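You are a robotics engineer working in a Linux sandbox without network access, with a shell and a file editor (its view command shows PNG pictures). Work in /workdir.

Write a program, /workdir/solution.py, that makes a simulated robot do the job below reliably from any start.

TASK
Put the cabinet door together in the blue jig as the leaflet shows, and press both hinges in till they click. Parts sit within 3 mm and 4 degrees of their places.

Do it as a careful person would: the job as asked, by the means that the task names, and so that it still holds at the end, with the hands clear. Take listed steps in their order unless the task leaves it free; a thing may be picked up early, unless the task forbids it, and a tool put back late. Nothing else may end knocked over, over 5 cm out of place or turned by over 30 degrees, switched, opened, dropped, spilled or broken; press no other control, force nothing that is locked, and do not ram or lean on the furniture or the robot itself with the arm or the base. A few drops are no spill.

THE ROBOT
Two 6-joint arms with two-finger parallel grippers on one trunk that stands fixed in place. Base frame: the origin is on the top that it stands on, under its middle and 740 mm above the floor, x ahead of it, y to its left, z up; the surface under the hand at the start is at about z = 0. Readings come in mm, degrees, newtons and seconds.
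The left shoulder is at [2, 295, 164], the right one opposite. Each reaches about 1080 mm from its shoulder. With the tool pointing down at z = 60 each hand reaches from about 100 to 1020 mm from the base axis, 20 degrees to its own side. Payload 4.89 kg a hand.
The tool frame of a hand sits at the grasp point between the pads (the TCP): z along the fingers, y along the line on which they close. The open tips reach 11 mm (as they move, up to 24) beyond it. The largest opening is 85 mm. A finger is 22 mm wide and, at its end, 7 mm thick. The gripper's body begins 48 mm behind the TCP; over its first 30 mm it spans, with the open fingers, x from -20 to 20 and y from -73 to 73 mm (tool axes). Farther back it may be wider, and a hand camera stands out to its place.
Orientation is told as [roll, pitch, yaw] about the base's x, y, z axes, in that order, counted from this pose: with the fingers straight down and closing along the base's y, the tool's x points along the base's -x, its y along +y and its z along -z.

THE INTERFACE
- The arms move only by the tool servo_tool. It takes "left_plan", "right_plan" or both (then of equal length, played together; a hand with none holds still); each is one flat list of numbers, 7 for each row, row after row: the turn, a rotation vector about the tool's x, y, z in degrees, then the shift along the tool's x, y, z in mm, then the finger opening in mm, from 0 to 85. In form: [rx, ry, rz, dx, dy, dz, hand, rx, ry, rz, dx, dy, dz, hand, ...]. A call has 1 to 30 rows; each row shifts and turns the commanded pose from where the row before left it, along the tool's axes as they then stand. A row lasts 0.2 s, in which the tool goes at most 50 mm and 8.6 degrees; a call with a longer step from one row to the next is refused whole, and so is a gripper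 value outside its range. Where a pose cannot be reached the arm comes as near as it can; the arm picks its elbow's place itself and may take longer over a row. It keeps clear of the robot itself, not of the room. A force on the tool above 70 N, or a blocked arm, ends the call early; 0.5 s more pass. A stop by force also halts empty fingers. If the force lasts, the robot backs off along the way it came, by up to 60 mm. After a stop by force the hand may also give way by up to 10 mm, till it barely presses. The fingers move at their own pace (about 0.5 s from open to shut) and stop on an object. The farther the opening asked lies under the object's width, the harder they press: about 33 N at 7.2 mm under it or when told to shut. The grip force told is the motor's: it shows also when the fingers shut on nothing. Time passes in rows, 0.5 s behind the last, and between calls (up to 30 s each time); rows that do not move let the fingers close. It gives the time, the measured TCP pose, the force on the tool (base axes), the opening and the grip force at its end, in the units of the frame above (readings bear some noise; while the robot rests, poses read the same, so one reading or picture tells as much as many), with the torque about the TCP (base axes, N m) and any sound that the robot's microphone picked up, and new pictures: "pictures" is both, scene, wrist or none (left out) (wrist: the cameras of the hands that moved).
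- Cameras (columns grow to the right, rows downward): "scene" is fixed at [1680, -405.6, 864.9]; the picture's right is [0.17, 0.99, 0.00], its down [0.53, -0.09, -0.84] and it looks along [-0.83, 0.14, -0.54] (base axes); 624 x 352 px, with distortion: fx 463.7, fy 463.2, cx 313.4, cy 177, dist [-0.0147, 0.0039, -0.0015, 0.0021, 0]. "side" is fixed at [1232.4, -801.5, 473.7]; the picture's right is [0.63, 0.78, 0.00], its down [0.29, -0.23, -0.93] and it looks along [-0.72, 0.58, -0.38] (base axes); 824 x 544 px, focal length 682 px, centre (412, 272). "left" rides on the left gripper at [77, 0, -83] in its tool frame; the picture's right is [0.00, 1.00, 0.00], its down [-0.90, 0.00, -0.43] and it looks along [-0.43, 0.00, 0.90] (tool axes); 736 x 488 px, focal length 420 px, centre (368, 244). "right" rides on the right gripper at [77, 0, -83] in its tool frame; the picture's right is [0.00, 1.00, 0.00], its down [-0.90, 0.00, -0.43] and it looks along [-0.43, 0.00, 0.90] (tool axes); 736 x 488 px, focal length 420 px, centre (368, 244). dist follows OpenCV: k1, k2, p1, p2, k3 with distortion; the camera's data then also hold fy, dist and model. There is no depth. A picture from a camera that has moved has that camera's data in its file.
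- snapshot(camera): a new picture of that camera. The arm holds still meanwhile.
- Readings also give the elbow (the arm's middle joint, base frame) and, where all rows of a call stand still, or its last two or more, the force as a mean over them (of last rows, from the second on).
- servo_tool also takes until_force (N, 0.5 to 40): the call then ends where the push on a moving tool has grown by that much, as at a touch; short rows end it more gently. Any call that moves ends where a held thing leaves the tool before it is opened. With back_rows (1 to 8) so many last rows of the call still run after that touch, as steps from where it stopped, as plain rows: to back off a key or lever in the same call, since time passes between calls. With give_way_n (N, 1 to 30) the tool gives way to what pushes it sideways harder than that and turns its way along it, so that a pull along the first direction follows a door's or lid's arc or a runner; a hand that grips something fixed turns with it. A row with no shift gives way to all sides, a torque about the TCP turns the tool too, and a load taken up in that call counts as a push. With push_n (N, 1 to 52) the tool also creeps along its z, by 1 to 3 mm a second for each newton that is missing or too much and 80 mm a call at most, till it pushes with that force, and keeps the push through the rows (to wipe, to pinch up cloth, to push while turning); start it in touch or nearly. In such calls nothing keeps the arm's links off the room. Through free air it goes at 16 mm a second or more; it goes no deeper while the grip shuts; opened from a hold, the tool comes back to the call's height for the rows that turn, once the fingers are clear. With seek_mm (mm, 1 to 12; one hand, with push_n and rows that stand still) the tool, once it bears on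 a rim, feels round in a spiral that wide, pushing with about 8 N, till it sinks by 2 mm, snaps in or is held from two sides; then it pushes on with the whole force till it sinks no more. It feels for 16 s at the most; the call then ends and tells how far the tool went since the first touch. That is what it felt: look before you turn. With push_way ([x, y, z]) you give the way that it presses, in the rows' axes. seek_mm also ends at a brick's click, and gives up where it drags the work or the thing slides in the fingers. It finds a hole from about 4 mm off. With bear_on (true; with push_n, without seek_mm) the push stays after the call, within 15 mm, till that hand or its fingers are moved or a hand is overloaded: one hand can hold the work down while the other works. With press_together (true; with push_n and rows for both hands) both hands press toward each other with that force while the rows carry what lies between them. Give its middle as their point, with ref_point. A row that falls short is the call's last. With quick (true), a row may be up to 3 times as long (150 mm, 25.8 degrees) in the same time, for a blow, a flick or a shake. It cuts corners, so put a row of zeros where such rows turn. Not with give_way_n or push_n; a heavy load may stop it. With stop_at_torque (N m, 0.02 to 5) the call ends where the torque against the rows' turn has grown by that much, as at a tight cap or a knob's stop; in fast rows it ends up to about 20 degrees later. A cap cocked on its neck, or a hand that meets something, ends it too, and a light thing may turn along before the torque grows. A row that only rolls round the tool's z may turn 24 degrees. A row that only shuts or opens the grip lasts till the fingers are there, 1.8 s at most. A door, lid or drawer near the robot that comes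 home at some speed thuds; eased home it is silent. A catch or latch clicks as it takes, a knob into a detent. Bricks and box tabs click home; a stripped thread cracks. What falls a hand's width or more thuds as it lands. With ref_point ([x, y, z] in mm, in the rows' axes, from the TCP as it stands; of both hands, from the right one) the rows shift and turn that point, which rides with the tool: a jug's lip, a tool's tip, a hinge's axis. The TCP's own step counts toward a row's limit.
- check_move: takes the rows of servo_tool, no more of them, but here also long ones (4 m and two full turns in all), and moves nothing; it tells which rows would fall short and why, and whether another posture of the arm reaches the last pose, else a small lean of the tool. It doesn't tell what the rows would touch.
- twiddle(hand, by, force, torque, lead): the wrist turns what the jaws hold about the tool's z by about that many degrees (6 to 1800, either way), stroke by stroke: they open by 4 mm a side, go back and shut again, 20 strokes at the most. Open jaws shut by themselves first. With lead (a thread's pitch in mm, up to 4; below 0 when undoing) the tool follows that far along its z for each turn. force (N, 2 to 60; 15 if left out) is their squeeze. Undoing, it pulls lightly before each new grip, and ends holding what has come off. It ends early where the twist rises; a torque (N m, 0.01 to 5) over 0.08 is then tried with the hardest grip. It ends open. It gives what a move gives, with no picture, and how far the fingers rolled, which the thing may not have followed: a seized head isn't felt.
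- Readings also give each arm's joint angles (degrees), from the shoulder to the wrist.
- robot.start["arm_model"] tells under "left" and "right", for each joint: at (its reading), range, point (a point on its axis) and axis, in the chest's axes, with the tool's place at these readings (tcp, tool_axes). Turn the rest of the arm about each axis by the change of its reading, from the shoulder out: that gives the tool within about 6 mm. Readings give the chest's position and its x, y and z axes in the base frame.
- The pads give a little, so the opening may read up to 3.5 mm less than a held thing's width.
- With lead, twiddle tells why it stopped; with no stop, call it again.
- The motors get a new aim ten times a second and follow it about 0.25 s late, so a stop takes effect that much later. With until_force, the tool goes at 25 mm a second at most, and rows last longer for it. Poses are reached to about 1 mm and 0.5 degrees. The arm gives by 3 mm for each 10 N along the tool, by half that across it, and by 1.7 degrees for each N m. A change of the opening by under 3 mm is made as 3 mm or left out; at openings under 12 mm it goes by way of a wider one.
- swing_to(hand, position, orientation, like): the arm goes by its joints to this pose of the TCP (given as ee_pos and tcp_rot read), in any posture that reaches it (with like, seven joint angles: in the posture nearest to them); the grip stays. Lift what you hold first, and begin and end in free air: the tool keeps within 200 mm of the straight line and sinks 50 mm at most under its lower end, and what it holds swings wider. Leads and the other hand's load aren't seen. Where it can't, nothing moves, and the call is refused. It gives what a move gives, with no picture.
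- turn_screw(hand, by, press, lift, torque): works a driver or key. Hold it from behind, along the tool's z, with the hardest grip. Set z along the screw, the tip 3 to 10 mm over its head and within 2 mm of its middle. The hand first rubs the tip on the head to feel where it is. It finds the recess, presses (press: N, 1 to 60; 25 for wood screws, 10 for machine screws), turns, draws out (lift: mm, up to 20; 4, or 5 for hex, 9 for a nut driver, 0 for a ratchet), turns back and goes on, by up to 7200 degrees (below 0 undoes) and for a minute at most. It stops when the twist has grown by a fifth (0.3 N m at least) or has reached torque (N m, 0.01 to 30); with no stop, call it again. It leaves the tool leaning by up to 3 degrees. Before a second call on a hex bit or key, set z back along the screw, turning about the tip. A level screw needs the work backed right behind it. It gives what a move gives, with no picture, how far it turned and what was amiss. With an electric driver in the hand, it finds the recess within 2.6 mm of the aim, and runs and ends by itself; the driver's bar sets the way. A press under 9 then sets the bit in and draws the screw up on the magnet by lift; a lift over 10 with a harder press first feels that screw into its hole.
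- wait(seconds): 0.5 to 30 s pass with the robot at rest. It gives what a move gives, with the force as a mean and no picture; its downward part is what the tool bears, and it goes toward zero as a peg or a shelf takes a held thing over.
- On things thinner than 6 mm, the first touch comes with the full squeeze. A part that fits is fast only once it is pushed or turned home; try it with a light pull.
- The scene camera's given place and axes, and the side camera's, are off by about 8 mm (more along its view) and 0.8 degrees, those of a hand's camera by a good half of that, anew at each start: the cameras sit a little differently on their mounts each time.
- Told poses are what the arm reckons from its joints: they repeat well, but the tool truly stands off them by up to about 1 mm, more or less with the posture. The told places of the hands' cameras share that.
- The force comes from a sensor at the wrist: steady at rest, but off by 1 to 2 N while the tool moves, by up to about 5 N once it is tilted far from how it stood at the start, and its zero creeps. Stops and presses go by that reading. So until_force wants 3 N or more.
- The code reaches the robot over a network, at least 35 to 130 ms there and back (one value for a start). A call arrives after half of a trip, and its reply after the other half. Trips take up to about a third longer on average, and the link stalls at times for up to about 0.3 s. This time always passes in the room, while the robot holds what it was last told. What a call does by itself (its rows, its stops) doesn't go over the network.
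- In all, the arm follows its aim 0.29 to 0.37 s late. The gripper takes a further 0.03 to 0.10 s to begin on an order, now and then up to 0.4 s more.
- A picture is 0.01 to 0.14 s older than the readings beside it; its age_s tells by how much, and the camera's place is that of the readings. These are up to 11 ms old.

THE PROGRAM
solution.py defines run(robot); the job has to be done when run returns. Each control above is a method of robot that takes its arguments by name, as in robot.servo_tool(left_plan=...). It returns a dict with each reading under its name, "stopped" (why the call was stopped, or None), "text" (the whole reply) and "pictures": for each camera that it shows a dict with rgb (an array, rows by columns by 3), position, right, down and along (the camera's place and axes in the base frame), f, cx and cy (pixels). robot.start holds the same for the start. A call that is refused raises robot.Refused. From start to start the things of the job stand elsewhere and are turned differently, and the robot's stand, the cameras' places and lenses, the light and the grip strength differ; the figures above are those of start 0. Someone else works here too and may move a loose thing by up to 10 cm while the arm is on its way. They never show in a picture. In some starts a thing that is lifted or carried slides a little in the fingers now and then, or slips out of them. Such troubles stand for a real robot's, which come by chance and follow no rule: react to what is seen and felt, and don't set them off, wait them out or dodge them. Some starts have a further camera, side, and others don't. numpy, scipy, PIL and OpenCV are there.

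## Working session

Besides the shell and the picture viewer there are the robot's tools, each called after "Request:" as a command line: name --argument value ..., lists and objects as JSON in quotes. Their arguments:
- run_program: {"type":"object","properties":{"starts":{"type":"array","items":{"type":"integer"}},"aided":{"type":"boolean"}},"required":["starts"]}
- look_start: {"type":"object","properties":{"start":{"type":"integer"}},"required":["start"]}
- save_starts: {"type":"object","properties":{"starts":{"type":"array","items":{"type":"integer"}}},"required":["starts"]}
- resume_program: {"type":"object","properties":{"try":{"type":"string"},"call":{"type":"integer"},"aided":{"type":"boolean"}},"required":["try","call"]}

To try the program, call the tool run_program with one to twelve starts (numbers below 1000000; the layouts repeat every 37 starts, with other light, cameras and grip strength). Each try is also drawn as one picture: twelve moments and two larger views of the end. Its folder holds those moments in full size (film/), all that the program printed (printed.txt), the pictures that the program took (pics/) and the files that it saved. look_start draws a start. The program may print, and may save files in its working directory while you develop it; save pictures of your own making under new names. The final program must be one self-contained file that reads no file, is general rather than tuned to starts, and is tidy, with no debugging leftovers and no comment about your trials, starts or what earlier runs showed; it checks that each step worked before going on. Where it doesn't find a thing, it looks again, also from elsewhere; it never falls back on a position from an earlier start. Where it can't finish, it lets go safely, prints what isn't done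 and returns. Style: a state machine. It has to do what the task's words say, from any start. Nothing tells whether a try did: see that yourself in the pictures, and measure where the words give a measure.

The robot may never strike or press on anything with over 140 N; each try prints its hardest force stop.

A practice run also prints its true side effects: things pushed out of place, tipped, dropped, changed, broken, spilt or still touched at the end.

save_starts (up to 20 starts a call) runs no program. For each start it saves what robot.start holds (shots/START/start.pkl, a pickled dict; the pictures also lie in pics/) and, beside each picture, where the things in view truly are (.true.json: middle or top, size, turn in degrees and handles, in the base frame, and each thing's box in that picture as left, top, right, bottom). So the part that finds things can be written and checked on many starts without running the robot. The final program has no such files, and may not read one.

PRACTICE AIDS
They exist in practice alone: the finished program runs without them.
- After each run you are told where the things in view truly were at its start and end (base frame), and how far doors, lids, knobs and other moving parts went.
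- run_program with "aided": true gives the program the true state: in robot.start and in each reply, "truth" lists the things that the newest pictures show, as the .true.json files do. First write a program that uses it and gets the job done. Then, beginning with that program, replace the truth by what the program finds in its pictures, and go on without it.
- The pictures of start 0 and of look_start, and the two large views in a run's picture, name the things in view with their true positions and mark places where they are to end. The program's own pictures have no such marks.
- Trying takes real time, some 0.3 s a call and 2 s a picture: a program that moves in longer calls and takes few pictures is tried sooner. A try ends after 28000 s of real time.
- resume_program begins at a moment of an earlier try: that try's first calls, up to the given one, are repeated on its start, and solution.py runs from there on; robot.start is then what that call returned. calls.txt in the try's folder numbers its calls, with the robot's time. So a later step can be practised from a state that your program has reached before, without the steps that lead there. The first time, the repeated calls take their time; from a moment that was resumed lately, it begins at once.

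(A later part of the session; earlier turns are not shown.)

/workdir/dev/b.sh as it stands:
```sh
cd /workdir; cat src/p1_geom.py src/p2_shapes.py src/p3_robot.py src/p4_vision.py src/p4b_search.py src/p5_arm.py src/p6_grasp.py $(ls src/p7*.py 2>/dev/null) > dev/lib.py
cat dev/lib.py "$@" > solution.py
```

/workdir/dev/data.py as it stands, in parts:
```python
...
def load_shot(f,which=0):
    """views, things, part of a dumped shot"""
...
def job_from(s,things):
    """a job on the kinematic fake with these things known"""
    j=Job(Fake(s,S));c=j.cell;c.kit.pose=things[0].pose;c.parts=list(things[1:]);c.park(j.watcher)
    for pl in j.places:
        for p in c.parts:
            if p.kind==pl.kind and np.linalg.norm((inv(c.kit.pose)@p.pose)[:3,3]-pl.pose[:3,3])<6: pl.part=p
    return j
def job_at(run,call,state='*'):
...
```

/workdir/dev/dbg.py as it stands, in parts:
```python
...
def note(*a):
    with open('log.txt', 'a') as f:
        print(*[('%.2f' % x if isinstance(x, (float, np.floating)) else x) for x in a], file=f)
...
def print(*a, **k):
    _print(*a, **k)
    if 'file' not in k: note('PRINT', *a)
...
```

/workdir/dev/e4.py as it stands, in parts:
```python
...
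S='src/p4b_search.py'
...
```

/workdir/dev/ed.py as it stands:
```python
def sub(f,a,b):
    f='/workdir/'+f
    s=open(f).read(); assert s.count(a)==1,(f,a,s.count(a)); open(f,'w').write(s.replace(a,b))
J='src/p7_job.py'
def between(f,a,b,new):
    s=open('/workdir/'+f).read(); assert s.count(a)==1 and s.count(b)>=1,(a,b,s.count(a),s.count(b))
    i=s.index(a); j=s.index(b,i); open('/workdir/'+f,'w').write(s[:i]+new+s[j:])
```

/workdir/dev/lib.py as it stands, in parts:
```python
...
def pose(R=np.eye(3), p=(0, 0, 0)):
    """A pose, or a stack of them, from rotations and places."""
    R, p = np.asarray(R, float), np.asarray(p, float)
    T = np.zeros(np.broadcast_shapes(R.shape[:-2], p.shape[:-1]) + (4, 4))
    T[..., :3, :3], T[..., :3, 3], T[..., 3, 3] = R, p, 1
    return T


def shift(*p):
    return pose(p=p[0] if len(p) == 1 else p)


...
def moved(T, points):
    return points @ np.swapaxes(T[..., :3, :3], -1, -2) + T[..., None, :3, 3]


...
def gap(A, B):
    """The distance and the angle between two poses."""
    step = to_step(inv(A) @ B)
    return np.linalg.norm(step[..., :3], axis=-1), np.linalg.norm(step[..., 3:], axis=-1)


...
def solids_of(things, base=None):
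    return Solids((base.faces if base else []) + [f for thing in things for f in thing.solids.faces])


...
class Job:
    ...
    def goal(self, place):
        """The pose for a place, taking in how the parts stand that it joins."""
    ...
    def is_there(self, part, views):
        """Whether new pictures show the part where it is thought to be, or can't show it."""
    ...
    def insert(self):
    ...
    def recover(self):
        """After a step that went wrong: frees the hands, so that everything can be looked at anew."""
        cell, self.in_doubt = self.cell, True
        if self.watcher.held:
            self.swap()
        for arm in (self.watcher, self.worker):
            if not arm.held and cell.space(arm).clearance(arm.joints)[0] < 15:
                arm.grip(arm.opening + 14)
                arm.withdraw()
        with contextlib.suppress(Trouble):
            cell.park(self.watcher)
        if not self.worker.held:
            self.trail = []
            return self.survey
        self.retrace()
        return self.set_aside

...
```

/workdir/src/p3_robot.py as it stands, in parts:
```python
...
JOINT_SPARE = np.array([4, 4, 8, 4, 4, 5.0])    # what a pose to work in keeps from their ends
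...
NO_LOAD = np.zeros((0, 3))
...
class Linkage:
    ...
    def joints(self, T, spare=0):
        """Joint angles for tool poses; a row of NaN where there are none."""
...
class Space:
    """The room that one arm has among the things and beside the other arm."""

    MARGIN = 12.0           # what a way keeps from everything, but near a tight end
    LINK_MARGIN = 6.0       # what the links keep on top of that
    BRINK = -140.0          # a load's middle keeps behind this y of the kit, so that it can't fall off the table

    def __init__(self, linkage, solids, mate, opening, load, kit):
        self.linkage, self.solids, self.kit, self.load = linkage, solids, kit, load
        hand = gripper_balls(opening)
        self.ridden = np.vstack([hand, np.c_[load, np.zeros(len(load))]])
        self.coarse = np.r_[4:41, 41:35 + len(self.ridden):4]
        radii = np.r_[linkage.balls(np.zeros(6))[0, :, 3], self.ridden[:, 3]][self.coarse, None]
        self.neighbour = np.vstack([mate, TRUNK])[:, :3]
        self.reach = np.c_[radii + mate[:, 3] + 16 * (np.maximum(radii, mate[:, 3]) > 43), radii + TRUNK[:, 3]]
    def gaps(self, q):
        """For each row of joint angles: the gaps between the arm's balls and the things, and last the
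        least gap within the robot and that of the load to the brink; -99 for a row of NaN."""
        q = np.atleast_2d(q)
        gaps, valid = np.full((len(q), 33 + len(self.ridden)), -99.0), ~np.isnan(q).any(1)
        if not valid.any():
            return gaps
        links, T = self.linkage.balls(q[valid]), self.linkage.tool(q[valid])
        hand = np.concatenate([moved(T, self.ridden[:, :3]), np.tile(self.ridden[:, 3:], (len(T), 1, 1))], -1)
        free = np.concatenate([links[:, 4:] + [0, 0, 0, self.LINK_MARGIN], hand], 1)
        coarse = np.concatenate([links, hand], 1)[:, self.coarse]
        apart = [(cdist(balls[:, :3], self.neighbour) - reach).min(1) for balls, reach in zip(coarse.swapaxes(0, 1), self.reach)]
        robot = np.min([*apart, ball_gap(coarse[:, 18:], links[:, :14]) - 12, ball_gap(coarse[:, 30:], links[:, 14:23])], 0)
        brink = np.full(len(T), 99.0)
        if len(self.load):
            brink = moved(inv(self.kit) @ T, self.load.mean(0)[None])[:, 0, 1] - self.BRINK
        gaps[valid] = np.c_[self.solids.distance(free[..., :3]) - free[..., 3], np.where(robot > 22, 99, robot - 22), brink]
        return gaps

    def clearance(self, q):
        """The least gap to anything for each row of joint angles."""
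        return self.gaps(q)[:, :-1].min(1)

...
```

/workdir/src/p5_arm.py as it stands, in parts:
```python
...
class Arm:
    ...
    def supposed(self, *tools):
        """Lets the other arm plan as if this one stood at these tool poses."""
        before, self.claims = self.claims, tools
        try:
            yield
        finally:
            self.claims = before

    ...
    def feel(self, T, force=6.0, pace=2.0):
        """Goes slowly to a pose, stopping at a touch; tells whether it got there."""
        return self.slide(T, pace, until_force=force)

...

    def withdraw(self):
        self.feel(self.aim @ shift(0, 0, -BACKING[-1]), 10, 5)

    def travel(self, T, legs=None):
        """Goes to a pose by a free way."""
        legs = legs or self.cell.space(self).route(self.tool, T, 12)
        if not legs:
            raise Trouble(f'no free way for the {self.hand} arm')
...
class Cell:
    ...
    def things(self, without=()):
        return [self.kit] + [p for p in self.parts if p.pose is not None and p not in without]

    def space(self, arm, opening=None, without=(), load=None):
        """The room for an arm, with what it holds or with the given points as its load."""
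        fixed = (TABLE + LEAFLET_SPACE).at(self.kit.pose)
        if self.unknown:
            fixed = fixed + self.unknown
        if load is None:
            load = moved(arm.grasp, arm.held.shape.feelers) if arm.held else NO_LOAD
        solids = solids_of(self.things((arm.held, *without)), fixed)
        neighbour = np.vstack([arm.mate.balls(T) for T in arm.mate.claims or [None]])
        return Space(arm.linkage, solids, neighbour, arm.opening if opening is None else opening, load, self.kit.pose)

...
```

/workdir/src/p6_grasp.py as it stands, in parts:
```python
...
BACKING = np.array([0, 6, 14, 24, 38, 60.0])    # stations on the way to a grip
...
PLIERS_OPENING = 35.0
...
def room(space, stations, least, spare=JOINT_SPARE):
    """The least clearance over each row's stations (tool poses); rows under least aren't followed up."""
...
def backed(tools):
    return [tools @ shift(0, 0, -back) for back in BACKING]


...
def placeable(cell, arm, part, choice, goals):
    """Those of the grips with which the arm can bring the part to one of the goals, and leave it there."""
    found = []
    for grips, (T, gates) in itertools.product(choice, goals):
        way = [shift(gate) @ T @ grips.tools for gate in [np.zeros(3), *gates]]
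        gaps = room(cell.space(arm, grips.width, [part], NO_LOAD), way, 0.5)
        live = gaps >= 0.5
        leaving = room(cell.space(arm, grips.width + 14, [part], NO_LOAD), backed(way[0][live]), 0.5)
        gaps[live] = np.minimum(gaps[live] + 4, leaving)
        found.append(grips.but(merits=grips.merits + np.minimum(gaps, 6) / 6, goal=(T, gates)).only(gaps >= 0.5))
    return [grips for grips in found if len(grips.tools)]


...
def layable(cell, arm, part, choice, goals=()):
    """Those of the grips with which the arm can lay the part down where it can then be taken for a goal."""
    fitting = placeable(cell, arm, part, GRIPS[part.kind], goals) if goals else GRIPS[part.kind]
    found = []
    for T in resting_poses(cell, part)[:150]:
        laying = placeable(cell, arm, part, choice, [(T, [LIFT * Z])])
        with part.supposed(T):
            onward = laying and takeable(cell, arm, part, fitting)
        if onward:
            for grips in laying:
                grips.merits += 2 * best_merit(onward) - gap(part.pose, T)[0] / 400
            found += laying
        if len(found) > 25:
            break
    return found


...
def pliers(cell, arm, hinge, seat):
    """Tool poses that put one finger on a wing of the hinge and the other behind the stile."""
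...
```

```bash
cd /workdir && cat src/p4_vision.py; cat dev/dbg.py dev/res.py
```

```text
# ---------------------------------------------------------------- seeing

class Thing:
    """A shape at a pose.  slack is how far a fit may move it: mm and degrees on its own axes."""

    def __init__(self, kind, T=None, slack=None):
        self.kind, self.pose, self.slack = kind, T, slack
        self.shape = KIT if kind == 'kit' else SHAPES[kind]
        self.support = self.seen = self.merit = 0.0

    @property
    def middle(self):
        return moved(self.pose, self.shape.middle[None])[0]

    @property
    def solids(self):
        return self.shape.solids.at(self.pose)

    @property
    def evidence(self):
        """Edges that were found speak for the pose, those that were missed against it."""
        return (self.support - 0.6) * self.seen

    @contextlib.contextmanager
    def supposed(self, T):
        before, self.pose = self.pose, T
        try:
            yield
        finally:
            self.pose = before


def solids_of(things, base=None):
    return Solids((base.faces if base else []) + [f for thing in things for f in thing.solids.faces])


class Sight:
    """A camera's place and lens, and what of the robot stands in its way."""

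    def __init__(self, T, lens, size, fingers=None, balls=None):
        self.pose, self.lens, self.size = T, np.array(lens, float), np.array(size)
        self.fingers, self.balls = fingers, balls

    def local(self, points):
        return (points - self.pose[:3, 3]) @ self.pose[:3, :3]

    def pixels(self, points):
        p = self.local(points)
        return p[..., :2] / np.maximum(p[..., 2:], 1) * self.lens[0] + self.lens[1:]

    def rays(self, pixels):
        return np.c_[(pixels - self.lens[1:]) / self.lens[0], np.ones(len(pixels))] @ self.pose[:3, :3].T

    def robot_hit(self, rays):
        """Per ray: the share of its length at which it meets the robot."""
        share = np.full(len(rays), np.inf)
        if self.fingers is not None:
            share = self.fingers.hit(np.zeros(3), rays @ self.pose[:3, :3], 1.2)[0]
        if self.balls is not None:
            to, length = self.balls[:, :3] - self.pose[:3, 3], np.linalg.norm(rays, axis=1)
            along = (rays / length[:, None]).astype(np.float32) @ to.T.astype(np.float32)
            inside = along ** 2 - ((to ** 2).sum(1) - self.balls[:, 3] ** 2).astype(np.float32)
            enter = np.where((inside > 0) & (along > 0), along - np.sqrt(abs(inside)), np.inf)
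            share = np.minimum(share, enter.min(1) / length)
        return share

    def shows(self, points, solids):
        uv = self.pixels(points)
        shown = ((uv > 5) & (uv < self.size - 6)).all(1) & (self.local(points)[:, 2] > 25)
        rays = points[shown] - self.pose[:3, 3]
        shown[shown] = (solids.hit(self.pose[:3, 3], rays, -0.12)[0] >= 1) & (self.robot_hit(rays) >= 1)
        return shown

    def lone_edges(self, thing, solids):
        """Which edge points show, and for each of them 1 / the number of edges that run together there."""
        world = moved(thing.pose, thing.shape.edges)
        shown = self.shows(world, solids)
        if shown.sum() < 3:
            return shown, np.ones(shown.sum())
        uv, along = self.edge_terms(thing, shown)[:2]
        world, tangents = world[shown], thing.shape.tangents[shown] @ thing.pose[:3, :3].T
        spacing = thing.shape.step * self.lens[0] / self.local(world)[:, 2]
        i, j = cKDTree(uv).query_pairs(np.median(spacing) / 2 + 3, output_type='ndarray').T
        apart = uv[j] - uv[i]
        together = ((abs((along[i] * along[j]).sum(1)) > 0.9) & (abs((apart * along[i]).sum(1)) < spacing[i] / 2)
                    & (abs(apart[:, 0] * along[i, 1] - apart[:, 1] * along[i, 0]) < 2.5)
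                    & (np.linalg.norm(np.cross(world[j] - world[i], tangents[i]), axis=1) > 0.8))
        return shown, 1 / (1 + np.bincount(np.r_[i[together], j[together]], minlength=len(uv)))

    def edge_terms(self, thing, chosen):
        """For edge points: pixel, direction in the picture, and how the distance across the
        edge changes with a step of the thing and with a step of the camera."""
        points, R = thing.shape.edges[chosen], thing.pose[:3, :3]
        world = moved(thing.pose, points)
        uv, p = self.pixels(world), self.local(world)
        along = (self.pixels(world + 0.1 * thing.shape.tangents[chosen] @ R.T) - uv) * p[:, 2:] / self.lens[0] * 10
        facing = np.clip(np.linalg.norm(along, axis=1) * 2 - 0.3, 0, 1)
        along = unit(along)
        across = np.c_[-along[:, 1], along[:, 0]]
        g = np.c_[across, -(across * p[:, :2]).sum(1) / p[:, 2]] * self.lens[0] / p[:, 2:]
        h = g @ self.pose[:3, :3].T @ R
        return uv, along, facing, np.c_[h, np.radians(np.cross(points, h))], -np.c_[g, np.radians(np.cross(p, g))]

    def knowledge(self, thing, solids):
        """The information matrix that this sight gives about the thing's pose."""
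        shown, lone = self.lone_edges(thing, solids)
        if len(lone) < 3:
            return np.zeros((6, 6))
        _, _, facing, J, _ = self.edge_terms(thing, shown)
        sharp = J.T @ (J * (0.02 * thing.shape.step * facing * lone ** 2)[:, None])
        return sharp @ np.linalg.inv(np.eye(6) + np.diag([0.02] * 3 + [0.005] * 3) @ sharp)


class View(Sight):
    """A picture with its camera's pose."""

    def __init__(self, picture, camera, mount=np.eye(4), fingers=None, balls=None):
        rgb = np.ascontiguousarray(picture['rgb'][..., :3], np.uint8)
        f, cx, cy = picture['f'], picture['cx'] - 0.5, picture['cy'] - 0.5
        if picture.get('dist') is not None:
            lens = np.array([[f, 0, cx], [0, picture.get('fy', f), cy], [0, 0, 1.0]])
            plain = np.array([[f, 0, cx], [0, f, cy], [0, 0, 1.0]])
            rgb = cv2.undistort(rgb, lens, np.array(picture['dist'], float), None, plain)
        turned = Rotation.from_matrix(np.array([picture[k] for k in ('right', 'down', 'along')]).T)
        self.told, self.camera = pose(turned.as_matrix(), picture['position']), camera
        super().__init__(self.told @ mount, (f, cx, cy), rgb.shape[1::-1], fingers, balls)
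        self.wobble = np.zeros(6)
        self.image = cv2.GaussianBlur(rgb.astype(np.float32), (0, 0), 0.7)

    def tints(self):
        """Per pixel: log red over green, log blue over green, log green."""
        log = np.log(cv2.GaussianBlur(self.image, (0, 0), 0.9) + 4)
        return log[..., 0] - log[..., 1], log[..., 2] - log[..., 1], log[..., 1]

    def edge_offsets(self, uv, along, reach):
        """How far across each expected edge the picture's edge lies, and how clear it is."""
        across = np.c_[-along[:, 1], along[:, 0]]
        steps = np.arange(-reach - 1, reach + 1.01, 0.5)
        profile = 0
        for k in (-2, 0, 2):
            at = (uv[:, None] + steps[:, None] * across[:, None] + k * along[:, None]).astype(np.float32)
            profile = profile + cv2.remap(self.image, at[..., 0], at[..., 1], cv2.INTER_CUBIC,
                                          borderMode=cv2.BORDER_REPLICATE) / 3
        slope = np.linalg.norm(profile[:, 2:] - profile[:, :-2], axis=2)
        before, here, after, steps = slope[:, :-2], slope[:, 1:-1], slope[:, 2:], steps[2:-2]
        peaks = (here > before) & (here >= after) & (here > 3)
        merit = peaks * np.sqrt(here) * np.exp(-0.5 * (steps / (0.6 * reach)) ** 2)
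        best = (np.arange(len(uv)), merit.argmax(1))
        bend = np.minimum(before[best] - 2 * here[best] + after[best], -1e-6)
        offset = steps[best[1]] + np.clip(0.25 * (before[best] - after[best]) / bend, -0.5, 0.5)
        return offset, (merit[best] > 0) * np.minimum(here[best] / 14, 1)


WOBBLE = np.array([0.45] * 3 + [0.06] * 3)      # the arm's true pose about its told one
MOUNT_SLACK = np.array([4.0, 4.0, 8.0] + [0.5] * 3)


def align(views, things, reaches, mounts=None, hiding=(), wobble=False):
    """Moves the things that have slack till their edges lie on those in the pictures.

    The other things are landmarks; the hiding ones only stand in the way.  With wobble, each
    camera's pose is fitted too, and with mounts its seat on the hand.  Each thing is told the
    share of its visible edges that were found (support), and how many edges show (seen).
    """
    loose = [t for t in things if t.slack is not None]
    cameras = list(mounts or ())
    shaky = views if wobble else []
    slack = np.concatenate([t.slack for t in loose] + [MOUNT_SLACK] * len(cameras) + [WOBBLE] * len(shaky))
    blocks = np.arange(len(slack)).reshape(-1, 6)
    origins = [t.pose for t in loose]
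    seats = [view.pose @ inv(from_step(view.wobble)) for view in shaky]
    state = np.concatenate([np.zeros(6 * len(loose))] + [to_step(mounts[c]) for c in cameras]
                           + [view.wobble for view in shaky])
    for turn_number, reach in enumerate(reaches):
        if turn_number in (0, len(reaches) // 2, len(reaches) - 1):
            solids = solids_of([*things, *hiding])
            edges = [[view.lone_edges(thing, solids) for thing in things] for view in views]
        normal, pull = np.diag(slack ** -2.0), -state / slack ** 2
        found, visible = np.zeros((2, len(things)))
        for v, view in enumerate(views):
            for i, (thing, (shown, lone)) in enumerate(zip(things, edges[v])):
                if len(lone) < 3:
                    continue
                uv, along, facing, by_thing, by_camera = view.edge_terms(thing, shown)
                offset, clear = view.edge_offsets(uv, along, reach)
                weight = 0.15 * clear * facing * lone ** 2 / (1 + (offset / (0.3 * reach)) ** 2)
                counts = facing * lone * thing.shape.weights[shown]
                close = abs(offset) < np.maximum(1.2, 0.45 * np.linalg.norm(by_thing[:, :3], axis=1))
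                found[i] += counts @ (np.minimum(2 * clear, 1) * close)
                visible[i] += counts.sum()
                terms = [(blocks[len(loose) + len(cameras) + v], by_camera)] if wobble else []
                if view.camera in cameras:
                    terms.append((blocks[len(loose) + cameras.index(view.camera)], by_camera))
                if thing in loose:
                    terms.append((blocks[loose.index(thing)], by_thing))
                if terms:
                    index, J = np.concatenate([t[0] for t in terms]), np.hstack([t[1] for t in terms])
                    normal[np.ix_(index, index)] += J.T @ (J * weight[:, None])
                    pull[index] += J.T @ (weight * offset)
        state = state + np.linalg.solve(normal, pull) * (1.5 if reach > 2 else 1)
        steps = state.reshape(-1, 6)
        for thing, origin, step in zip(loose, origins, steps):
            thing.pose = origin @ from_step(step)
        for camera, step in zip(cameras, steps[len(loose):]):
            mounts[camera] = from_step(step)
        for view, seat, step in zip(shaky, seats, steps[len(loose) + len(cameras):]):
            view.wobble = step
            view.pose = (view.told @ mounts[view.camera] if view.camera in cameras else seat) @ from_step(step)
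    for i, thing in enumerate(things):
        thing.support, thing.seen = found[i] / max(visible[i], 1), visible[i]


def judged(kind, T, views, hiding):
    """A thing at this pose that is told how well the pictures bear it out."""
    thing = Thing(kind, T, np.full(6, 0.1))
    align(views, [thing], [2], hiding=hiding)
    return thing


def lookup(image, uv):
    """The image's values at pixels, and which pixels lie in it."""
    size = np.array(image.shape[1::-1])
    inside = ((uv > 0) & (uv < size - 1)).all(-1)
    at = (np.clip(uv, 0, size - 1) + 0.5).astype(np.int32)
    return image[at[..., 1], at[..., 0]], inside


def climb(poses, merit, spreads, keep, tries=16):
    """Improves the best poses by random steps of shrinking spread; the best comes first."""
    for spread, count in zip(spreads, keep):
        poses = poses[np.argsort(-merit(poses, spread))[:count]]
        for _ in range(3):
            steps = RNG.normal(size=(len(poses), tries, 6)) * spread * (RNG.random((len(poses), tries, 6)) < 0.6)
            steps[:, 0] = 0
            near = poses[:, None] @ from_step(steps.reshape(-1, 6)).reshape(-1, tries, 4, 4)
            best = merit(near.reshape(-1, 4, 4), spread).reshape(-1, tries).argmax(1)
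            poses = near[np.arange(len(poses)), best]
    return poses[np.argsort(-merit(poses, spreads[-1]))]


def spot_kit(views):
    """The kit's rough pose, from the green of the board and the blue of the jig."""
    board = np.array([(x, y, 12) for x in np.linspace(-395, 395, 24) for y in np.linspace(-148, 148, 9)
                      if abs(x) > 185 or y < 0])
    rim = np.array([(x, y, 0) for x in np.linspace(-410, 410, 24) for y in (-182, 182)]
                   + [(x, y, 0) for x in (-432, 432) for y in np.linspace(-160, 160, 12)])
    jig = np.array([(x, y, 24) for x in np.linspace(-165, 165, 10) for y in (18, 70, 122)]
                   + [(s * 155, 60, z) for s in SIDES for z in np.linspace(60, 215, 10)])
    maps = []
    for view in views:
        red, blue, _ = view.tints()
        is_blue = (blue - red > 0.35) & (blue > 0.08)
        maps.append((((red < -0.05) & (blue < -0.05)).astype(np.float32), is_blue.astype(np.float32)))

    def merit(poses, _=None):
        total = 0
        for points, colour, sign in ((board, 0, 1), (rim, 0, -1), (jig, 1, 1)):
            world = moved(poses, points)
            seen = [lookup(m[colour], view.pixels(world)) for view, m in zip(views, maps)]
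            count = sum(inside.sum(1) for _, inside in seen)
            total = total + sign * sum((value * inside).sum(1) for value, inside in seen) / (count + len(points) / 4)
        return total

    grid = box(np.arange(200, 900, 50), np.arange(-600, 600, 50), (0,))
    poses = (shift(grid)[:, None] @ turn(Z, np.arange(0, 360, 15))).reshape(-1, 4, 4)
    flat = np.array([1, 1, 0, 0, 0, 0.25])
    return climb(poses, merit, [25 * flat, 10 * flat, 3 * flat], [30, 8, 3])[0]


import pickle
np.set_printoptions(precision=2, suppress=True, linewidth=200)
def note(*a):
    with open('log.txt', 'a') as f:
        print(*[('%.2f' % x if isinstance(x, (float, np.floating)) else x) for x in a], file=f)
_print = print
def print(*a, **k):
    _print(*a, **k)
    if 'file' not in k: note('PRINT', *a)
def tell(cell, p):
    T = inv(cell.kit.pose) @ p.pose
    note('  ', p.kind, T[:3, 3].round(1), 'x', T[:3, 0], 'up', T[2, :3], 'sup', p.support, int(p.seen), 'cover', getattr(p, 'cover', 0))
SHOTS = [0]
def shot(cell, views, name, part=None):
    SHOTS[0] += 1
    if not views: return
    things = [t for t in cell.things() if part is None or t.kind != part.kind or gap(t.pose, part.pose)[0] > 25] + ([part] if part else [])
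    solids, ims = solids_of(things), []
    for v in views:
        im = np.ascontiguousarray(v.image[..., ::-1].clip(0, 255).astype(np.uint8))
        for t in things:
            P = moved(t.pose, t.shape.edges); P = P[v.shows(P, solids)]
            for u in v.pixels(P):
                cv2.circle(im, tuple(u.round().astype(int)), 0, (0, 0, 255) if t is part else (255, 255, 0) if t.kind == 'kit' else (255, 0, 255), -1)
        ims.append(im)
    ims += [ims[0] * 0] * (-len(ims) % 3 if len(ims) > 3 else 0)
    cv2.imwrite('d%02d_%s.jpg' % (SHOTS[0], name), np.vstack([np.hstack(ims[i:i + 3]) for i in range(0, len(ims), 3)]), [1, 90])
    pickle.dump(([(v.camera, v.told, v.pose, v.wobble, v.fingers and v.fingers.faces, v.balls) for v in views], [(t.kind, t.pose) for t in cell.things()], part and (part.kind, part.pose)),
                open('d%02d_%s.pkl' % (SHOTS[0], name), 'wb'))
CALLS = [0]
_call = Cell.call
def call(self, *a, **k):
    CALLS[0] += 1
    r = _call(self, *a, **k)
    odd = [l for l in r['text'].split('\n') if l.strip() and not l.startswith(('time_s', 'left_', 'right_', 'left joints allow', 'right joints allow', 'chest'))]
    keys = [x for x in r if not x.startswith(('time_s', 'left_', 'right_', 'left joints allow', 'right joints allow', 'chest', 'text', 'stopped', 'pictures', 'truth'))]
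    if odd or keys: note('   #', CALLS[0], odd, {x: r[x] for x in keys})
    return r
Cell.call = call
_snap = Cell.view
def snap(self, camera, picture=None):
    CALLS[0] += picture is None
    return _snap(self, camera, picture)
Cell.view = snap
def dump(job, state):
    c = job.cell
    if c.kit.pose is None: return
    ix = lambda p: c.parts.index(p) if p in c.parts else None
    allp = job.places + job.stands
    g = getattr(job, 'grip', None)
    d = dict(state=state, kit=c.kit.pose, mounts=c.mounts, parts=[(p.kind, p.pose) for p in c.parts], fitted=[ix(p.part) for p in job.places],
             arms={h: (a.aim, a.asked, ix(a.held), a.grasp, a.width) for h, a in c.arms.items()}, part=ix(job.part), worker=job.worker.hand,
             target=job.target and allp.index(job.target), place=job.place and allp.index(job.place), grip=g and dict(g.__dict__, onward=g.onward and dict(g.onward.__dict__, onward=None)), origin=job.origin, rests={h: a.rest for h, a in c.arms.items()},
             alike=getattr(job, 'alike', None), then=getattr(job, 'then', None) and job.then.__name__,
             clicked=[p.clicked for p in job.places], clicks=c.clicks, trail=job.trail)
    pickle.dump(d, open('s%03d_%s.pkl' % (CALLS[0], state), 'wb'))
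def run(robot):
    if 'RESUME' not in globals():
        return Job(robot).run()
    import base64
    d = pickle.loads(base64.b64decode(RESUME)); CALLS[0] = d['call']
    start = dict(robot.start); start['arm_model'] = d['arm_model']
    start['pictures'] = {h: dict(p, rgb=np.zeros((488, 736, 3), np.uint8)) for h, p in d['pictures'].items()}
    robot.start = start
    job = Job(robot); c = job.cell; allp = job.places + job.stands
    c.kit.pose, c.mounts, c.parts = d['kit'], d['mounts'], [Thing(*p) for p in d['parts']]
    at = lambda L, i: None if i is None else L[i]
    for p, i in zip(job.places, d['fitted']): p.part = at(c.parts, i)
    for h, (aim, asked, held, grasp, width) in d.get('arms', {}).items():
        a = c.arms[h]; a.aim, a.asked, a.held, a.grasp, a.width = aim, asked, at(c.parts, held), grasp, width
    job.part, job.target, job.place, job.alike = at(c.parts, d.get('part')), at(allp, d.get('target')), at(allp, d.get('place')), d.get('alike')
    job.worker, job.origin = c.arms[d.get('worker', 'right')], d.get('origin')
    mk = lambda g: g and GRIPS['hinge'][0].but(**dict(g, onward=mk(g.get('onward'))))
    job.grip = mk(d.get('grip'))
    for h, r in d.get('rests', {}).items(): c.arms[h].rest = r
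    if d.get('then'): job.then = getattr(job, d['then'])
    for p, k in zip(job.places, d.get('clicked', [])): p.clicked = k
    job.in_doubt = False
    c.clicks, job.trail = d.get('clicks', 0), d.get('trail', [])
    first = getattr(job, d['state'])
    def once():
        del job.survey
        return first
    job.survey = once
    job.run()
"""res.py run call [state]: builds solution.py to resume there"""
import sys,glob,pickle,base64,os,re
run,call=sys.argv[1],int(sys.argv[2])
d=pickle.load(open(sorted(glob.glob(f'/workdir/runs/{run}/s{call:03d}_*.pkl'),key=os.path.getmtime)[-1],'rb'));d['call']=call
if len(sys.argv)>3: d['state']=sys.argv[3]
n=int(re.search(r'start(\d+)',run)[1]);f=f'/workdir/shots/{n}/start.pkl'
st=pickle.load(open(f if os.path.exists(f) else f'/workdir/shots/{n%37}/start.pkl','rb'))
d['arm_model']=st['arm_model'];d['pictures']={h:{k:st['pictures'][h][k] for k in('f','cx','cy')} for h in('left','right')}
os.system('sh /workdir/dev/b.sh dev/dbg.py '+' '.join(sys.argv[4:]))
open('/workdir/solution.py','a').write('\nRESUME = %r\n'%base64.b64encode(pickle.dumps(d)).decode())
print(d['state'])
```

```bash
cd /workdir && cp -r src src_031 && cat > /tmp/e1.py <<'E'
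import sys; sys.path.insert(0,'/workdir/dev')
from ed import *
sub('src/p5_arm.py','''        if load is None:
            load = moved(arm.grasp, arm.held.shape.feelers) if arm.held else NO_LOAD
        solids = solids_of(self.things((arm.held, *without)), fixed)
''','''        if load is None:
            load, without = moved(arm.grasp, arm.held.shape.feelers) if arm.held else NO_LOAD, (arm.held, *without)
        solids = solids_of(self.things(without), fixed)
''')
sub('src/p5_arm.py','''    def withdraw(self):
        self.feel(self.aim @ shift(0, 0, -BACKING[-1]), 10, 5)
''','''    def withdraw(self):
        """Backs the hand out along the fingers, as far as the links keep clear."""
        way = np.array(backed(self.aim))
        gaps = self.cell.space(self).gaps(self.linkage.joints(way, -2 * JOINT_SPARE))[:, :Space.LINKS].min(1)
        if gaps.min() < 0: note('withdraw', gaps)  #D
        self.feel(way[np.logical_and.accumulate(gaps > min(gaps[0] - 3, -2))][-1], 10, 5)
''')
sub('src/p3_robot.py','''    LINK_MARGIN = 6.0       # what the links keep on top of that
''','''    LINK_MARGIN = 6.0       # what the links keep on top of that
    LINKS = 31              # so many of the balls belong to the links that move
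''')
sub('src/p3_robot.py','''np.full((len(q), 33 + len(self.ridden)), -99.0)''','''np.full((len(q), self.LINKS + len(self.ridden) + 2), -99.0)''')
sub('src/p6_grasp.py','''        leaving = room(cell.space(arm, grips.width + 14, [part], NO_LOAD), backed(way[0][live]), 0.5)
''','''        with part.supposed(T):
            leaving = room(cell.space(arm, grips.width + 14, load=NO_LOAD), backed(way[0][live]), 0.5)
''')
E
python /tmp/e1.py && sh dev/b.sh dev/dbg.py && cd dev && cat > t27.py <<'E'
from data import *
S.CALLS=[0]
import itertools
for run in sorted(glob.glob('/workdir/runs/031_*'))[:6]:
    run=os.path.basename(run)
    for f in sorted(glob.glob(f'/workdir/runs/{run}/s*_press.pkl'))[:2]:
        call=int(os.path.basename(f)[1:4])
        j=job_at(run,call,'press');c=j.cell;a=j.worker
        pl=next(p for p in j.hinges if p.part and not p.clicked)
        tools=pliers(c,a,pl.part,j.goal(pl))
        out=[]
        for T in tools:
            g=c.space(a,PLIERS_OPENING).gaps(a.linkage.joints(np.array(backed(T))))
            out.append((g[:,:31].min().round(),g[:,31:-2].min().round(1)))
        print(run,call,pl.pose[0,3],[(float(a),float(b)) for a,b in out])
E
OMP_NUM_THREADS=1 python t27.py; grep -n "PRINT\|#" ../runs/031_start82/log.txt | cut -c1-400 | grep -v "heard': 'snap\|force on the tool rose\|grown" | head -40
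```

```text
031_start51 365 -85.0 [(67.0, 0.9), (67.0, 0.9), (75.0, 1.0), (75.0, 1.0), (73.0, 0.9), (73.0, 0.9), (80.0, 1.0), (80.0, 1.0)]
031_start51 459 85.0 [(76.0, 0.9), (76.0, 0.9), (76.0, 0.9), (80.0, 0.9), (80.0, 0.9), (80.0, 0.9)]
031_start52 428 85.0 [(76.0, 0.8), (76.0, 0.8), (76.0, 0.8), (76.0, 0.8), (80.0, 0.7), (80.0, 0.7), (80.0, 0.7), (80.0, 0.7)]
031_start52 492 -85.0 [(61.0, 0.8), (75.0, 0.8), (75.0, 0.8), (70.0, 0.7), (80.0, 0.8), (80.0, 0.8)]
031_start54 578 -85.0 [(71.0, 0.9), (71.0, 0.9), (76.0, 0.9), (76.0, 0.9), (72.0, 0.9), (72.0, 0.9), (80.0, 0.9), (80.0, 0.9)]
031_start54 657 85.0 [(75.0, 1.9), (75.0, 1.9), (74.0, 2.0), (80.0, 1.7), (80.0, 1.7), (79.0, 1.3)]
031_start55 426 85.0 [(75.0, 0.9), (75.0, 0.9), (76.0, 0.8), (76.0, 0.8), (80.0, 0.9), (80.0, 0.9), (81.0, 0.8), (81.0, 0.8)]
031_start55 517 -85.0 [(61.0, 0.8), (76.0, 0.9), (76.0, 0.9), (70.0, 0.8), (80.0, 0.8), (80.0, 0.8)]
031_start56 423 85.0 [(76.0, 0.9), (76.0, 0.9), (76.0, 0.9), (76.0, 0.9), (80.0, 0.9), (80.0, 0.9), (80.0, 0.9), (80.0, 0.9)]
031_start56 487 -85.0 [(65.0, 0.9), (75.0, 1.0), (75.0, 1.0), (73.0, 0.9), (80.0, 0.9), (80.0, 0.9)]
031_start57 369 85.0 [(77.0, 0.9), (77.0, 0.9), (78.0, -0.5), (78.0, -0.5), (82.0, -0.3), (82.0, -0.3), (82.0, -1.1), (82.0, -1.1)]
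031_start57 456 -85.0 [(63.0, 1.0), (76.0, 0.9), (76.0, 0.9), (72.0, 1.0), (81.0, 0.9), (81.0, 0.9)]
21:   # 35 ['stopped in row 9 (right hand): the held thing left the tool; the commanded pose is now the measured one'] {}
22:PRINT take: the plain stile slipped in the right hand
25:   # 36 ['stopped in row 1 (right hand): the held thing left the tool; the commanded pose is now the measured one'] {}
26:PRINT survey: the right arm did not get through: stopped in row 1 (right hand): the held thing left the tool; the commanded pose is now the measured one
49:   # 90 ["left hand out of reach, approached as far as the arm can: row 12 (row 12: the arm would meet the robot's body; short by 5.0 mm and 3.0 degrees)"] {'left hand out of reach, approached as far as the arm can': "row 12 (row 12: the arm would meet the robot's body; short by 5.0 mm and 3.0 degrees)"}
50:PRINT hand_over: the left arm did not get through: left hand out of reach, approached as far as the arm can
133:   # 225 ["stopped in row 1 (right hand): the force on the tool changed by as much as was asked; the commanded pose now lies on the row's line, as far along as the tool got"] {}
268:   # 420 ['heard: thud', 'stopped in row 11 (right hand): the held thing left the tool; the commanded pose is now the measured one'] {'heard': 'thud'}
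269:PRINT carry: the bored stile slipped in the right hand
366:   # 588 ["stopped in row 14 (left hand): the force on the tool changed by as much as was asked; the commanded pose now lies on the row's line, as far along as the tool got"] {}
```

```bash
cd /workdir && sed -n 12,75p runs/031_start82/log.txt | cut -c1-260; for r in runs/028_* runs/031_* runs/029_* runs/030_*; do grep -H PRINT $r/log.txt | cut -c1-200; done | sed 's/log.txt:PRINT//' | awk '{ $1=""; print }' | sed 's/stopped in row [0-9]*/stopped/' | sort | uniq -c | sort -rn
```

```text
choose plain stile [0.] [ 0.  40.  52.5]
STATE locate 57.50 22
   plain stile [ 298.7 -197.7    9.5] x [1.   0.01 0.  ] up [0.   1.   0.01] sup 0.91 658 cover 0.98
STATE plan 99.20 26
plan right hand_over 2.20 73.00 [-50.    22.48   0.  ] [-0. -1.  0.] [-1.  0.  0.] [304.76  31.93 239.28  69.08   6.11  26.18] [0. 0. 0.]
STATE take 99.20 26
there plain stile 1.00 120.00 1.00 [-0.    0.61 -0.07 -0.01 -0.01 -0.09]
there plain stile 1.00 73.00 1.00 [-0.    0.34  0.07 -0.   -0.   -0.07]
gripped 57.10 [-0.5  0.2 -0.2] [ 0.15 -0.12 -0.7   0.1  -0.13 -0.03]
   # 35 ['stopped in row 9 (right hand): the held thing left the tool; the commanded pose is now the measured one'] {}
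PRINT take: the plain stile slipped in the right hand
STATE recover 130.80 35
STATE survey 130.80 35
   # 36 ['stopped in row 1 (right hand): the held thing left the tool; the commanded pose is now the measured one'] {}
PRINT survey: the right arm did not get through: stopped in row 1 (right hand): the held thing left the tool; the commanded pose is now the measured one
STATE recover 131.50 36
STATE survey 152.80 44
kit [ 498.56 -152.47    0.13    0.01    0.01  135.05] 0.84 [array([ 2.39,  2.6 ,  2.02,  0.25, -0.36,  0.05]), array([ 2.47,  1.39, -0.93, -0.19, -0.27,  0.04])]
   panel [295.1  40.   74.1] x [-1.  0. -0.] up [-0. -0.  1.] sup 0.95 942 cover 0
   plain stile [ 297.2 -195.5   10. ] x [ 1.   -0.04  0.  ] up [0.   1.   0.01] sup 0.90 1040 cover 0
   bored stile [  -0.  -124.7   41. ] x [ 1. -0. -0.] up [-0.  0.  1.] sup 0.96 1414 cover 0
   rail [-233.9 -158.    22.3] x [ 0.15  0.99 -0.01] up [-0.01 -1.    0.01] sup 0.88 1343 cover 0
   rail [-437.8  -79.4   18.2] x [-0.08  1.   -0.01] up [-0.01 -0.99 -0.14] sup 0.89 979 cover 0
   hinge [ 235.1 -109.7   27.1] x [0. 1. 0.] up [0. 0. 1.] sup 0.90 1528 cover 0
   hinge [415.8 -65.5  23.5] x [ 0.77  0.52 -0.38] up [-0.38  0.24  0.89] sup 0.84 1048 cover 0
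STATE choose 224.60 72
choose plain stile [0.] [ 0.  40.  52.5]
STATE locate 224.60 72
   plain stile [ 296.4 -195.8    9.6] x [ 1.   -0.04  0.  ] up [ 0.  1. -0.] sup 0.98 970 cover 1.00
STATE plan 265.60 77
plan right hand_over 1.27 73.00 [-50.    22.48   0.  ] [-0. -1.  0.] [-1.  0.  0.] [355.3  -15.47 183.15 116.07  -6.5    1.21] [0. 0. 0.]
STATE take 265.60 77
there plain stile 1.00 118.00 1.00 [ 0.    0.72 -0.02 -0.01  0.01 -0.12]
there plain stile 1.00 72.00 1.00 [-0.    0.65 -0.04 -0.01  0.01 -0.12]
gripped 57.10 [-0.4  0.2  0.3] [ 0.27  0.04 -0.23  0.13  0.17 -0.07]
STATE carry 291.60 85
STATE hand_over 295.00 86
   # 90 ["left hand out of reach, approached as far as the arm can: row 12 (row 12: the arm would meet the robot's body; short by 5.0 mm and 3.0 degrees)"] {'left hand out of reach, approached as far as the arm can': "row 12 (row 12: the arm would meet the rob
PRINT hand_over: the left arm did not get through: left hand out of reach, approached as far as the arm can
STATE recover 303.90 90
STATE set_aside 307.90 91
STATE carry 307.90 91
STATE hand_over 317.80 93
weak
jitter [-0.    0.01 -0.01  0.02  0.   -0.  ]
measured [ 0.38 -3.78 -0.72  0.26  0.02 -4.05] sup 0.99 1194 kit 0.86 [] []
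STATE take 336.10 100
there plain stile 0.92 309.67 1.00 [-0.    0.22  0.16  0.02  0.03  0.02]
there plain stile 0.88 186.00 1.00 [ 0.    0.14  0.18 -0.25  0.1   0.03]
gripped 18.80 [-2.   1.2 -1.4] [-0.02 -0.28 -0.2  -0.22 -0.04 -0.25]
STATE carry 362.60 110
STATE line_up 369.80 112
jitter [-0.01  0.01  0.01  0.01  0.   -0.  ]
measured [-0.68  0.84  1.29 -0.3   0.05  0.28] sup 0.97 384 kit 0.82 [] []
gate [ -0.31  -3.46 107.13  -0.09   0.42  -0.03]
jitter [ 0. -0.  0. -0. -0. -0.]
measured [ 0.02 -0.18 -0.46 -0.13  0.02  0.02] sup 0.96 828 kit 0.76 [] []
gate [  0.14  -0.4  106.66   0.18  -0.06  -0.01]
STATE insert 396.70 126
steered [  0.14  -0.4  106.66   0.18  -0.06  -0.01]
thread [ 0.06 -0.89 98.16  0.18 -0.06 -0.01] [0. 0. 0.] [-0.  0. -0.]
thread [-0.08 -0.61 97.66  0.18 -0.06 -0.01] [-0.  -0.  -0.1] [-0.01  0.01 -0.  ]
thread [ 0.21 -0.47 96.36  0.18 -0.06 -0.01] [ 0.07  0.07 -0.1 ] [-0.01  0.01  0.01]
thread [ 0.21 -0.61 95.76  0.18 -0.06 -0.01] [-0.14  0.14  0.2 ] [-0.01 -0.01  0.  ]
     52  carry: dropped on purpose
     12  survey: not found: a hinge
     10  drag: no grip is found for the panel
      4  carry: the panel slipped in the right hand
      4  carry: the bored stile slipped in the right hand
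      4  Not done: a hinge is not in its place.
      3  survey: no free way for the right arm
      3  carry: the plain stile slipped in the right hand
      2  take: the plain stile slipped in the right hand
      2  survey: not found: a panel
      2  release: the hinge has not stayed in its place
      2  line_up: the plain stile has slid too far in the fingers
      2  line_up: the panel is not made out in the hand
      2  carry: the rail slipped in the right hand
      2  carry: the hinge slipped in the right hand
      1  take: the panel slipped in the left hand
      1  take: the panel has moved
      1  take: the hinge slipped in the right hand
      1  take: the hinge has moved
      1  take: the fingers do not close on the panel
      1  take: no free way for the right arm
      1  take: no free way for the left arm
      1  survey: the right arm did not get through: stopped (right hand): the held thing left the tool; the commanded pose is now the measured one
      1  set_aside: no place is found to put the plain stile down
      1  release: the panel has not stayed in its place
      1  press: the hinge does not click
      1  line_up: the rail has slid too far in the fingers
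      1  line_up: the panel slipped in the right hand
      1  insert: the panel does not go home
      1  hand_over: the left arm did not get through: left hand out of reach, approached as far as the arm can
      1  carry: the hinge slipped in the left hand
      1  Not done: a panel is not in its place.
      1  Not done: a bored stile is not in its place.
```

```bash
cd /workdir && grep -B3 -A1 "PRINT release: the hinge" runs/031_start5[48]/log.txt | cut -c1-200; grep -h "^released" runs/031_*/log.txt runs/028_*/log.txt | awk '{print $NF}' | sort -n | head -30 | tr '\n' ' '; ls runs/031_start54/*released.jpg runs/031_start58/*released.jpg
```

```text
runs/031_start54/log.txt-lead [-0.14 -0.95  0.07 -0.37  0.21  0.21] [-0.15 -4.24  0.09] [-0.1  -0.06 -0.02] -0.04
runs/031_start54/log.txt-STATE release 1171.20 544
runs/031_start54/log.txt-released [ 0.18 -1.29 -0.06  0.13 -0.41 -0.18] 0.33
runs/031_start54/log.txt:PRINT release: the hinge has not stayed in its place
runs/031_start54/log.txt-STATE recover 1176.10 548
--
runs/031_start58/log.txt-lead [ 0.37 -2.31  0.83 -0.23 -0.   -0.21] [ 0.28 -3.25 -1.2 ] [-0.06  0.02  0.07] -0.01
runs/031_start58/log.txt-STATE release 880.30 389
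runs/031_start58/log.txt-released [ 0.06 -1.23 -1.06 -0.59 -0.05 -0.29] 0.43
runs/031_start58/log.txt:PRINT release: the hinge has not stayed in its place
runs/031_start58/log.txt-STATE recover 885.40 393
0.33 0.43 0.56 0.59 0.64 0.64 0.70 0.70 0.70 0.71 0.72 0.72 0.73 0.74 0.76 0.77 0.78 0.79 0.79 0.79 0.80 0.80 0.81 0.81 0.81 0.81 0.81 0.82 0.82 0.82 runs/031_start54/d07_released.jpg
runs/031_start54/d11_released.jpg
runs/031_start54/d19_released.jpg
runs/031_start54/d26_released.jpg
runs/031_start54/d31_released.jpg
runs/031_start54/d35_released.jpg
runs/031_start54/d40_released.jpg
runs/031_start58/d05_released.jpg
runs/031_start58/d10_released.jpg
runs/031_start58/d17_released.jpg
runs/031_start58/d22_released.jpg
runs/031_start58/d27_released.jpg
runs/031_start58/d31_released.jpg
runs/031_start58/d36_released.jpg
```

View /workdir/runs/031_start54/d35_released.jpg

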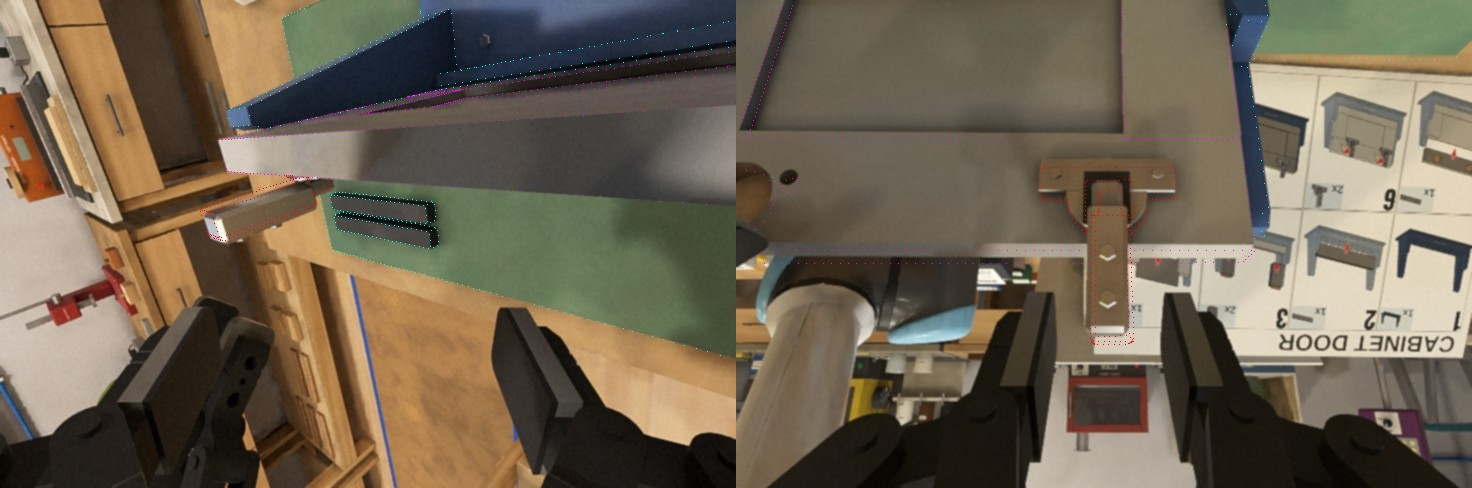

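View /workdir/runs/031_start58/d31_released.jpg

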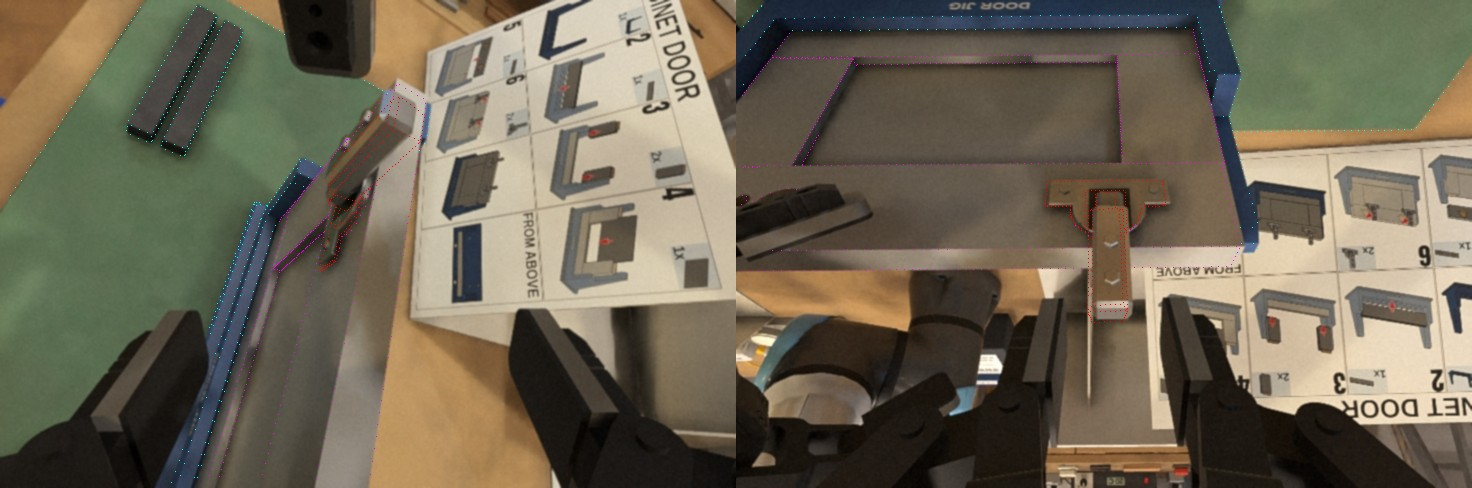

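```bash
cd /workdir/dev && cat > t28.py <<'E'
from data import *
S.CALLS=[0]
for run,sh,call in (('031_start54','d35',544),('031_start58','d31',389),('031_start61',None,424)):
    f=sorted(glob.glob(f'/workdir/runs/{run}/{sh or "*"}_released.pkl'))[-1]
    V,T,P=load_shot(f)
    j=job_from(0,T)
    p=min(j.cell.parts,key=lambda q:gap(q.pose,P.pose)[0])
    print(run,j.is_there(p,V))
E
OMP_NUM_THREADS=1 python t28.py
cd /workdir; cat > /tmp/e2.py <<'E'
import sys; sys.path.insert(0,'/workdir/dev')
from ed import *
sub(J,'''            if not arm.held and cell.space(arm).clearance(arm.joints)[0] < 15:''','''            if not arm.held and (arm.asked == 0 or cell.space(arm).clearance(arm.joints)[0] < 15):''')
E
python /tmp/e2.py; sh dev/b.sh dev/dbg.py; cd dev; (OMP_NUM_THREADS=1 python dry.py 61 16 0 1 2 > /tmp/d1.txt 2>&1 & OMP_NUM_THREADS=1 python dry.py 4 5 8 13 19 > /tmp/d2.txt 2>&1; wait); cat /tmp/d1.txt /tmp/d2.txt
```

```text
there hinge 0.66 414.32 0.94 [-1.43 -0.8   1.85  0.37  0.35 -0.87]
031_start54 True
there hinge 0.67 497.45 1.00 [-0.85  2.02  0.35  0.29 -0.44 -0.07]
031_start58 True
there hinge 0.66 431.64 1.00 [ 0.16  0.26  1.61 -0.86  0.58 -0.53]
031_start61 True
61 35s cpu, 720s robot plain stile:r:line_up:3.7 rail:r:line_up:3.7 rail:r:line_up:3.2 panel:r:line_up:4.3 bored stile:r:line_up:4.9 hinge:r:line_up:2.6 hinge:r:line_up:1.4
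16 34s cpu, 723s robot plain stile:r:line_up:4.3 rail:r:line_up:3.3 rail:r:line_up:2.5 panel:r:line_up:4.3 bored stile:r:line_up:4.9 hinge:r:line_up:2.4 hinge:l:line_up:1.6
0 45s cpu, 824s robot plain stile:r:line_up:4.3 rail:r:line_up:3.4 rail:r:line_up:2.7 rail:r:line_up:4.2 panel:r:line_up:4.3 bored stile:r:line_up:4.9 hinge:r:line_up:2.8 hinge:r:line_up:1.6
1 34s cpu, 795s robot plain stile:r:line_up:4.3 rail:r:line_up:3.8 rail:r:line_up:1.8 rail:r:line_up:4.2 panel:r:line_up:4.3 bored stile:r:line_up:4.9 hinge:r:line_up:2.5 hinge:r:line_up:2.1
2 51s cpu, 739s robot plain stile:r:line_up:4.3 rail:r:line_up:3.9 rail:r:line_up:2.3 panel:r:line_up:4.3 bored stile:r:line_up:4.9 hinge:r:line_up:2.6 hinge:l:lay_down:7.3 hinge:l:line_up:2.8
4 46s cpu, 761s robot plain stile:r:line_up:4.3 rail:r:line_up:2.5 rail:r:line_up:1.8 panel:r:line_up:4.3 bored stile:r:line_up:4.9 hinge:r:line_up:2.2 hinge:r:lay_down:7.1 hinge:r:line_up:2.3
5 44s cpu, 855s robot plain stile:r:line_up:4.3 rail:r:line_up:3.9 rail:r:line_up:2.4 rail:r:line_up:4.2 panel:r:line_up:4.3 bored stile:r:line_up:4.9 hinge:r:line_up:2.2 hinge:r:lay_down:6.9 hinge:r:line_up:2.3
8 47s cpu, 857s robot plain stile:r:hand_over:2.8 rail:r:line_up:3.3 rail:r:line_up:2.5 panel:r:line_up:4.3 bored stile:r:line_up:4.7 hinge:r:line_up:2.1 hinge:l:lay_down:7.4 hinge:l:line_up:2.8
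13 50s cpu, 765s robot rail:r:lay_down:9.9 plain stile:r:line_up:4.3 rail:r:line_up:3.6 rail:r:line_up:3.2 panel:r:line_up:4.3 bored stile:r:line_up:4.9 hinge:r:line_up:2.9 hinge:r:line_up:2.1
19 43s cpu, 814s robot plain stile:r:line_up:4.3 rail:r:line_up:3.9 rail:l:line_up:2.4 rail:r:line_up:4.2 panel:r:line_up:4.3 bored stile:r:line_up:4.7 hinge:r:line_up:2.1 hinge:l:line_up:2.3
```

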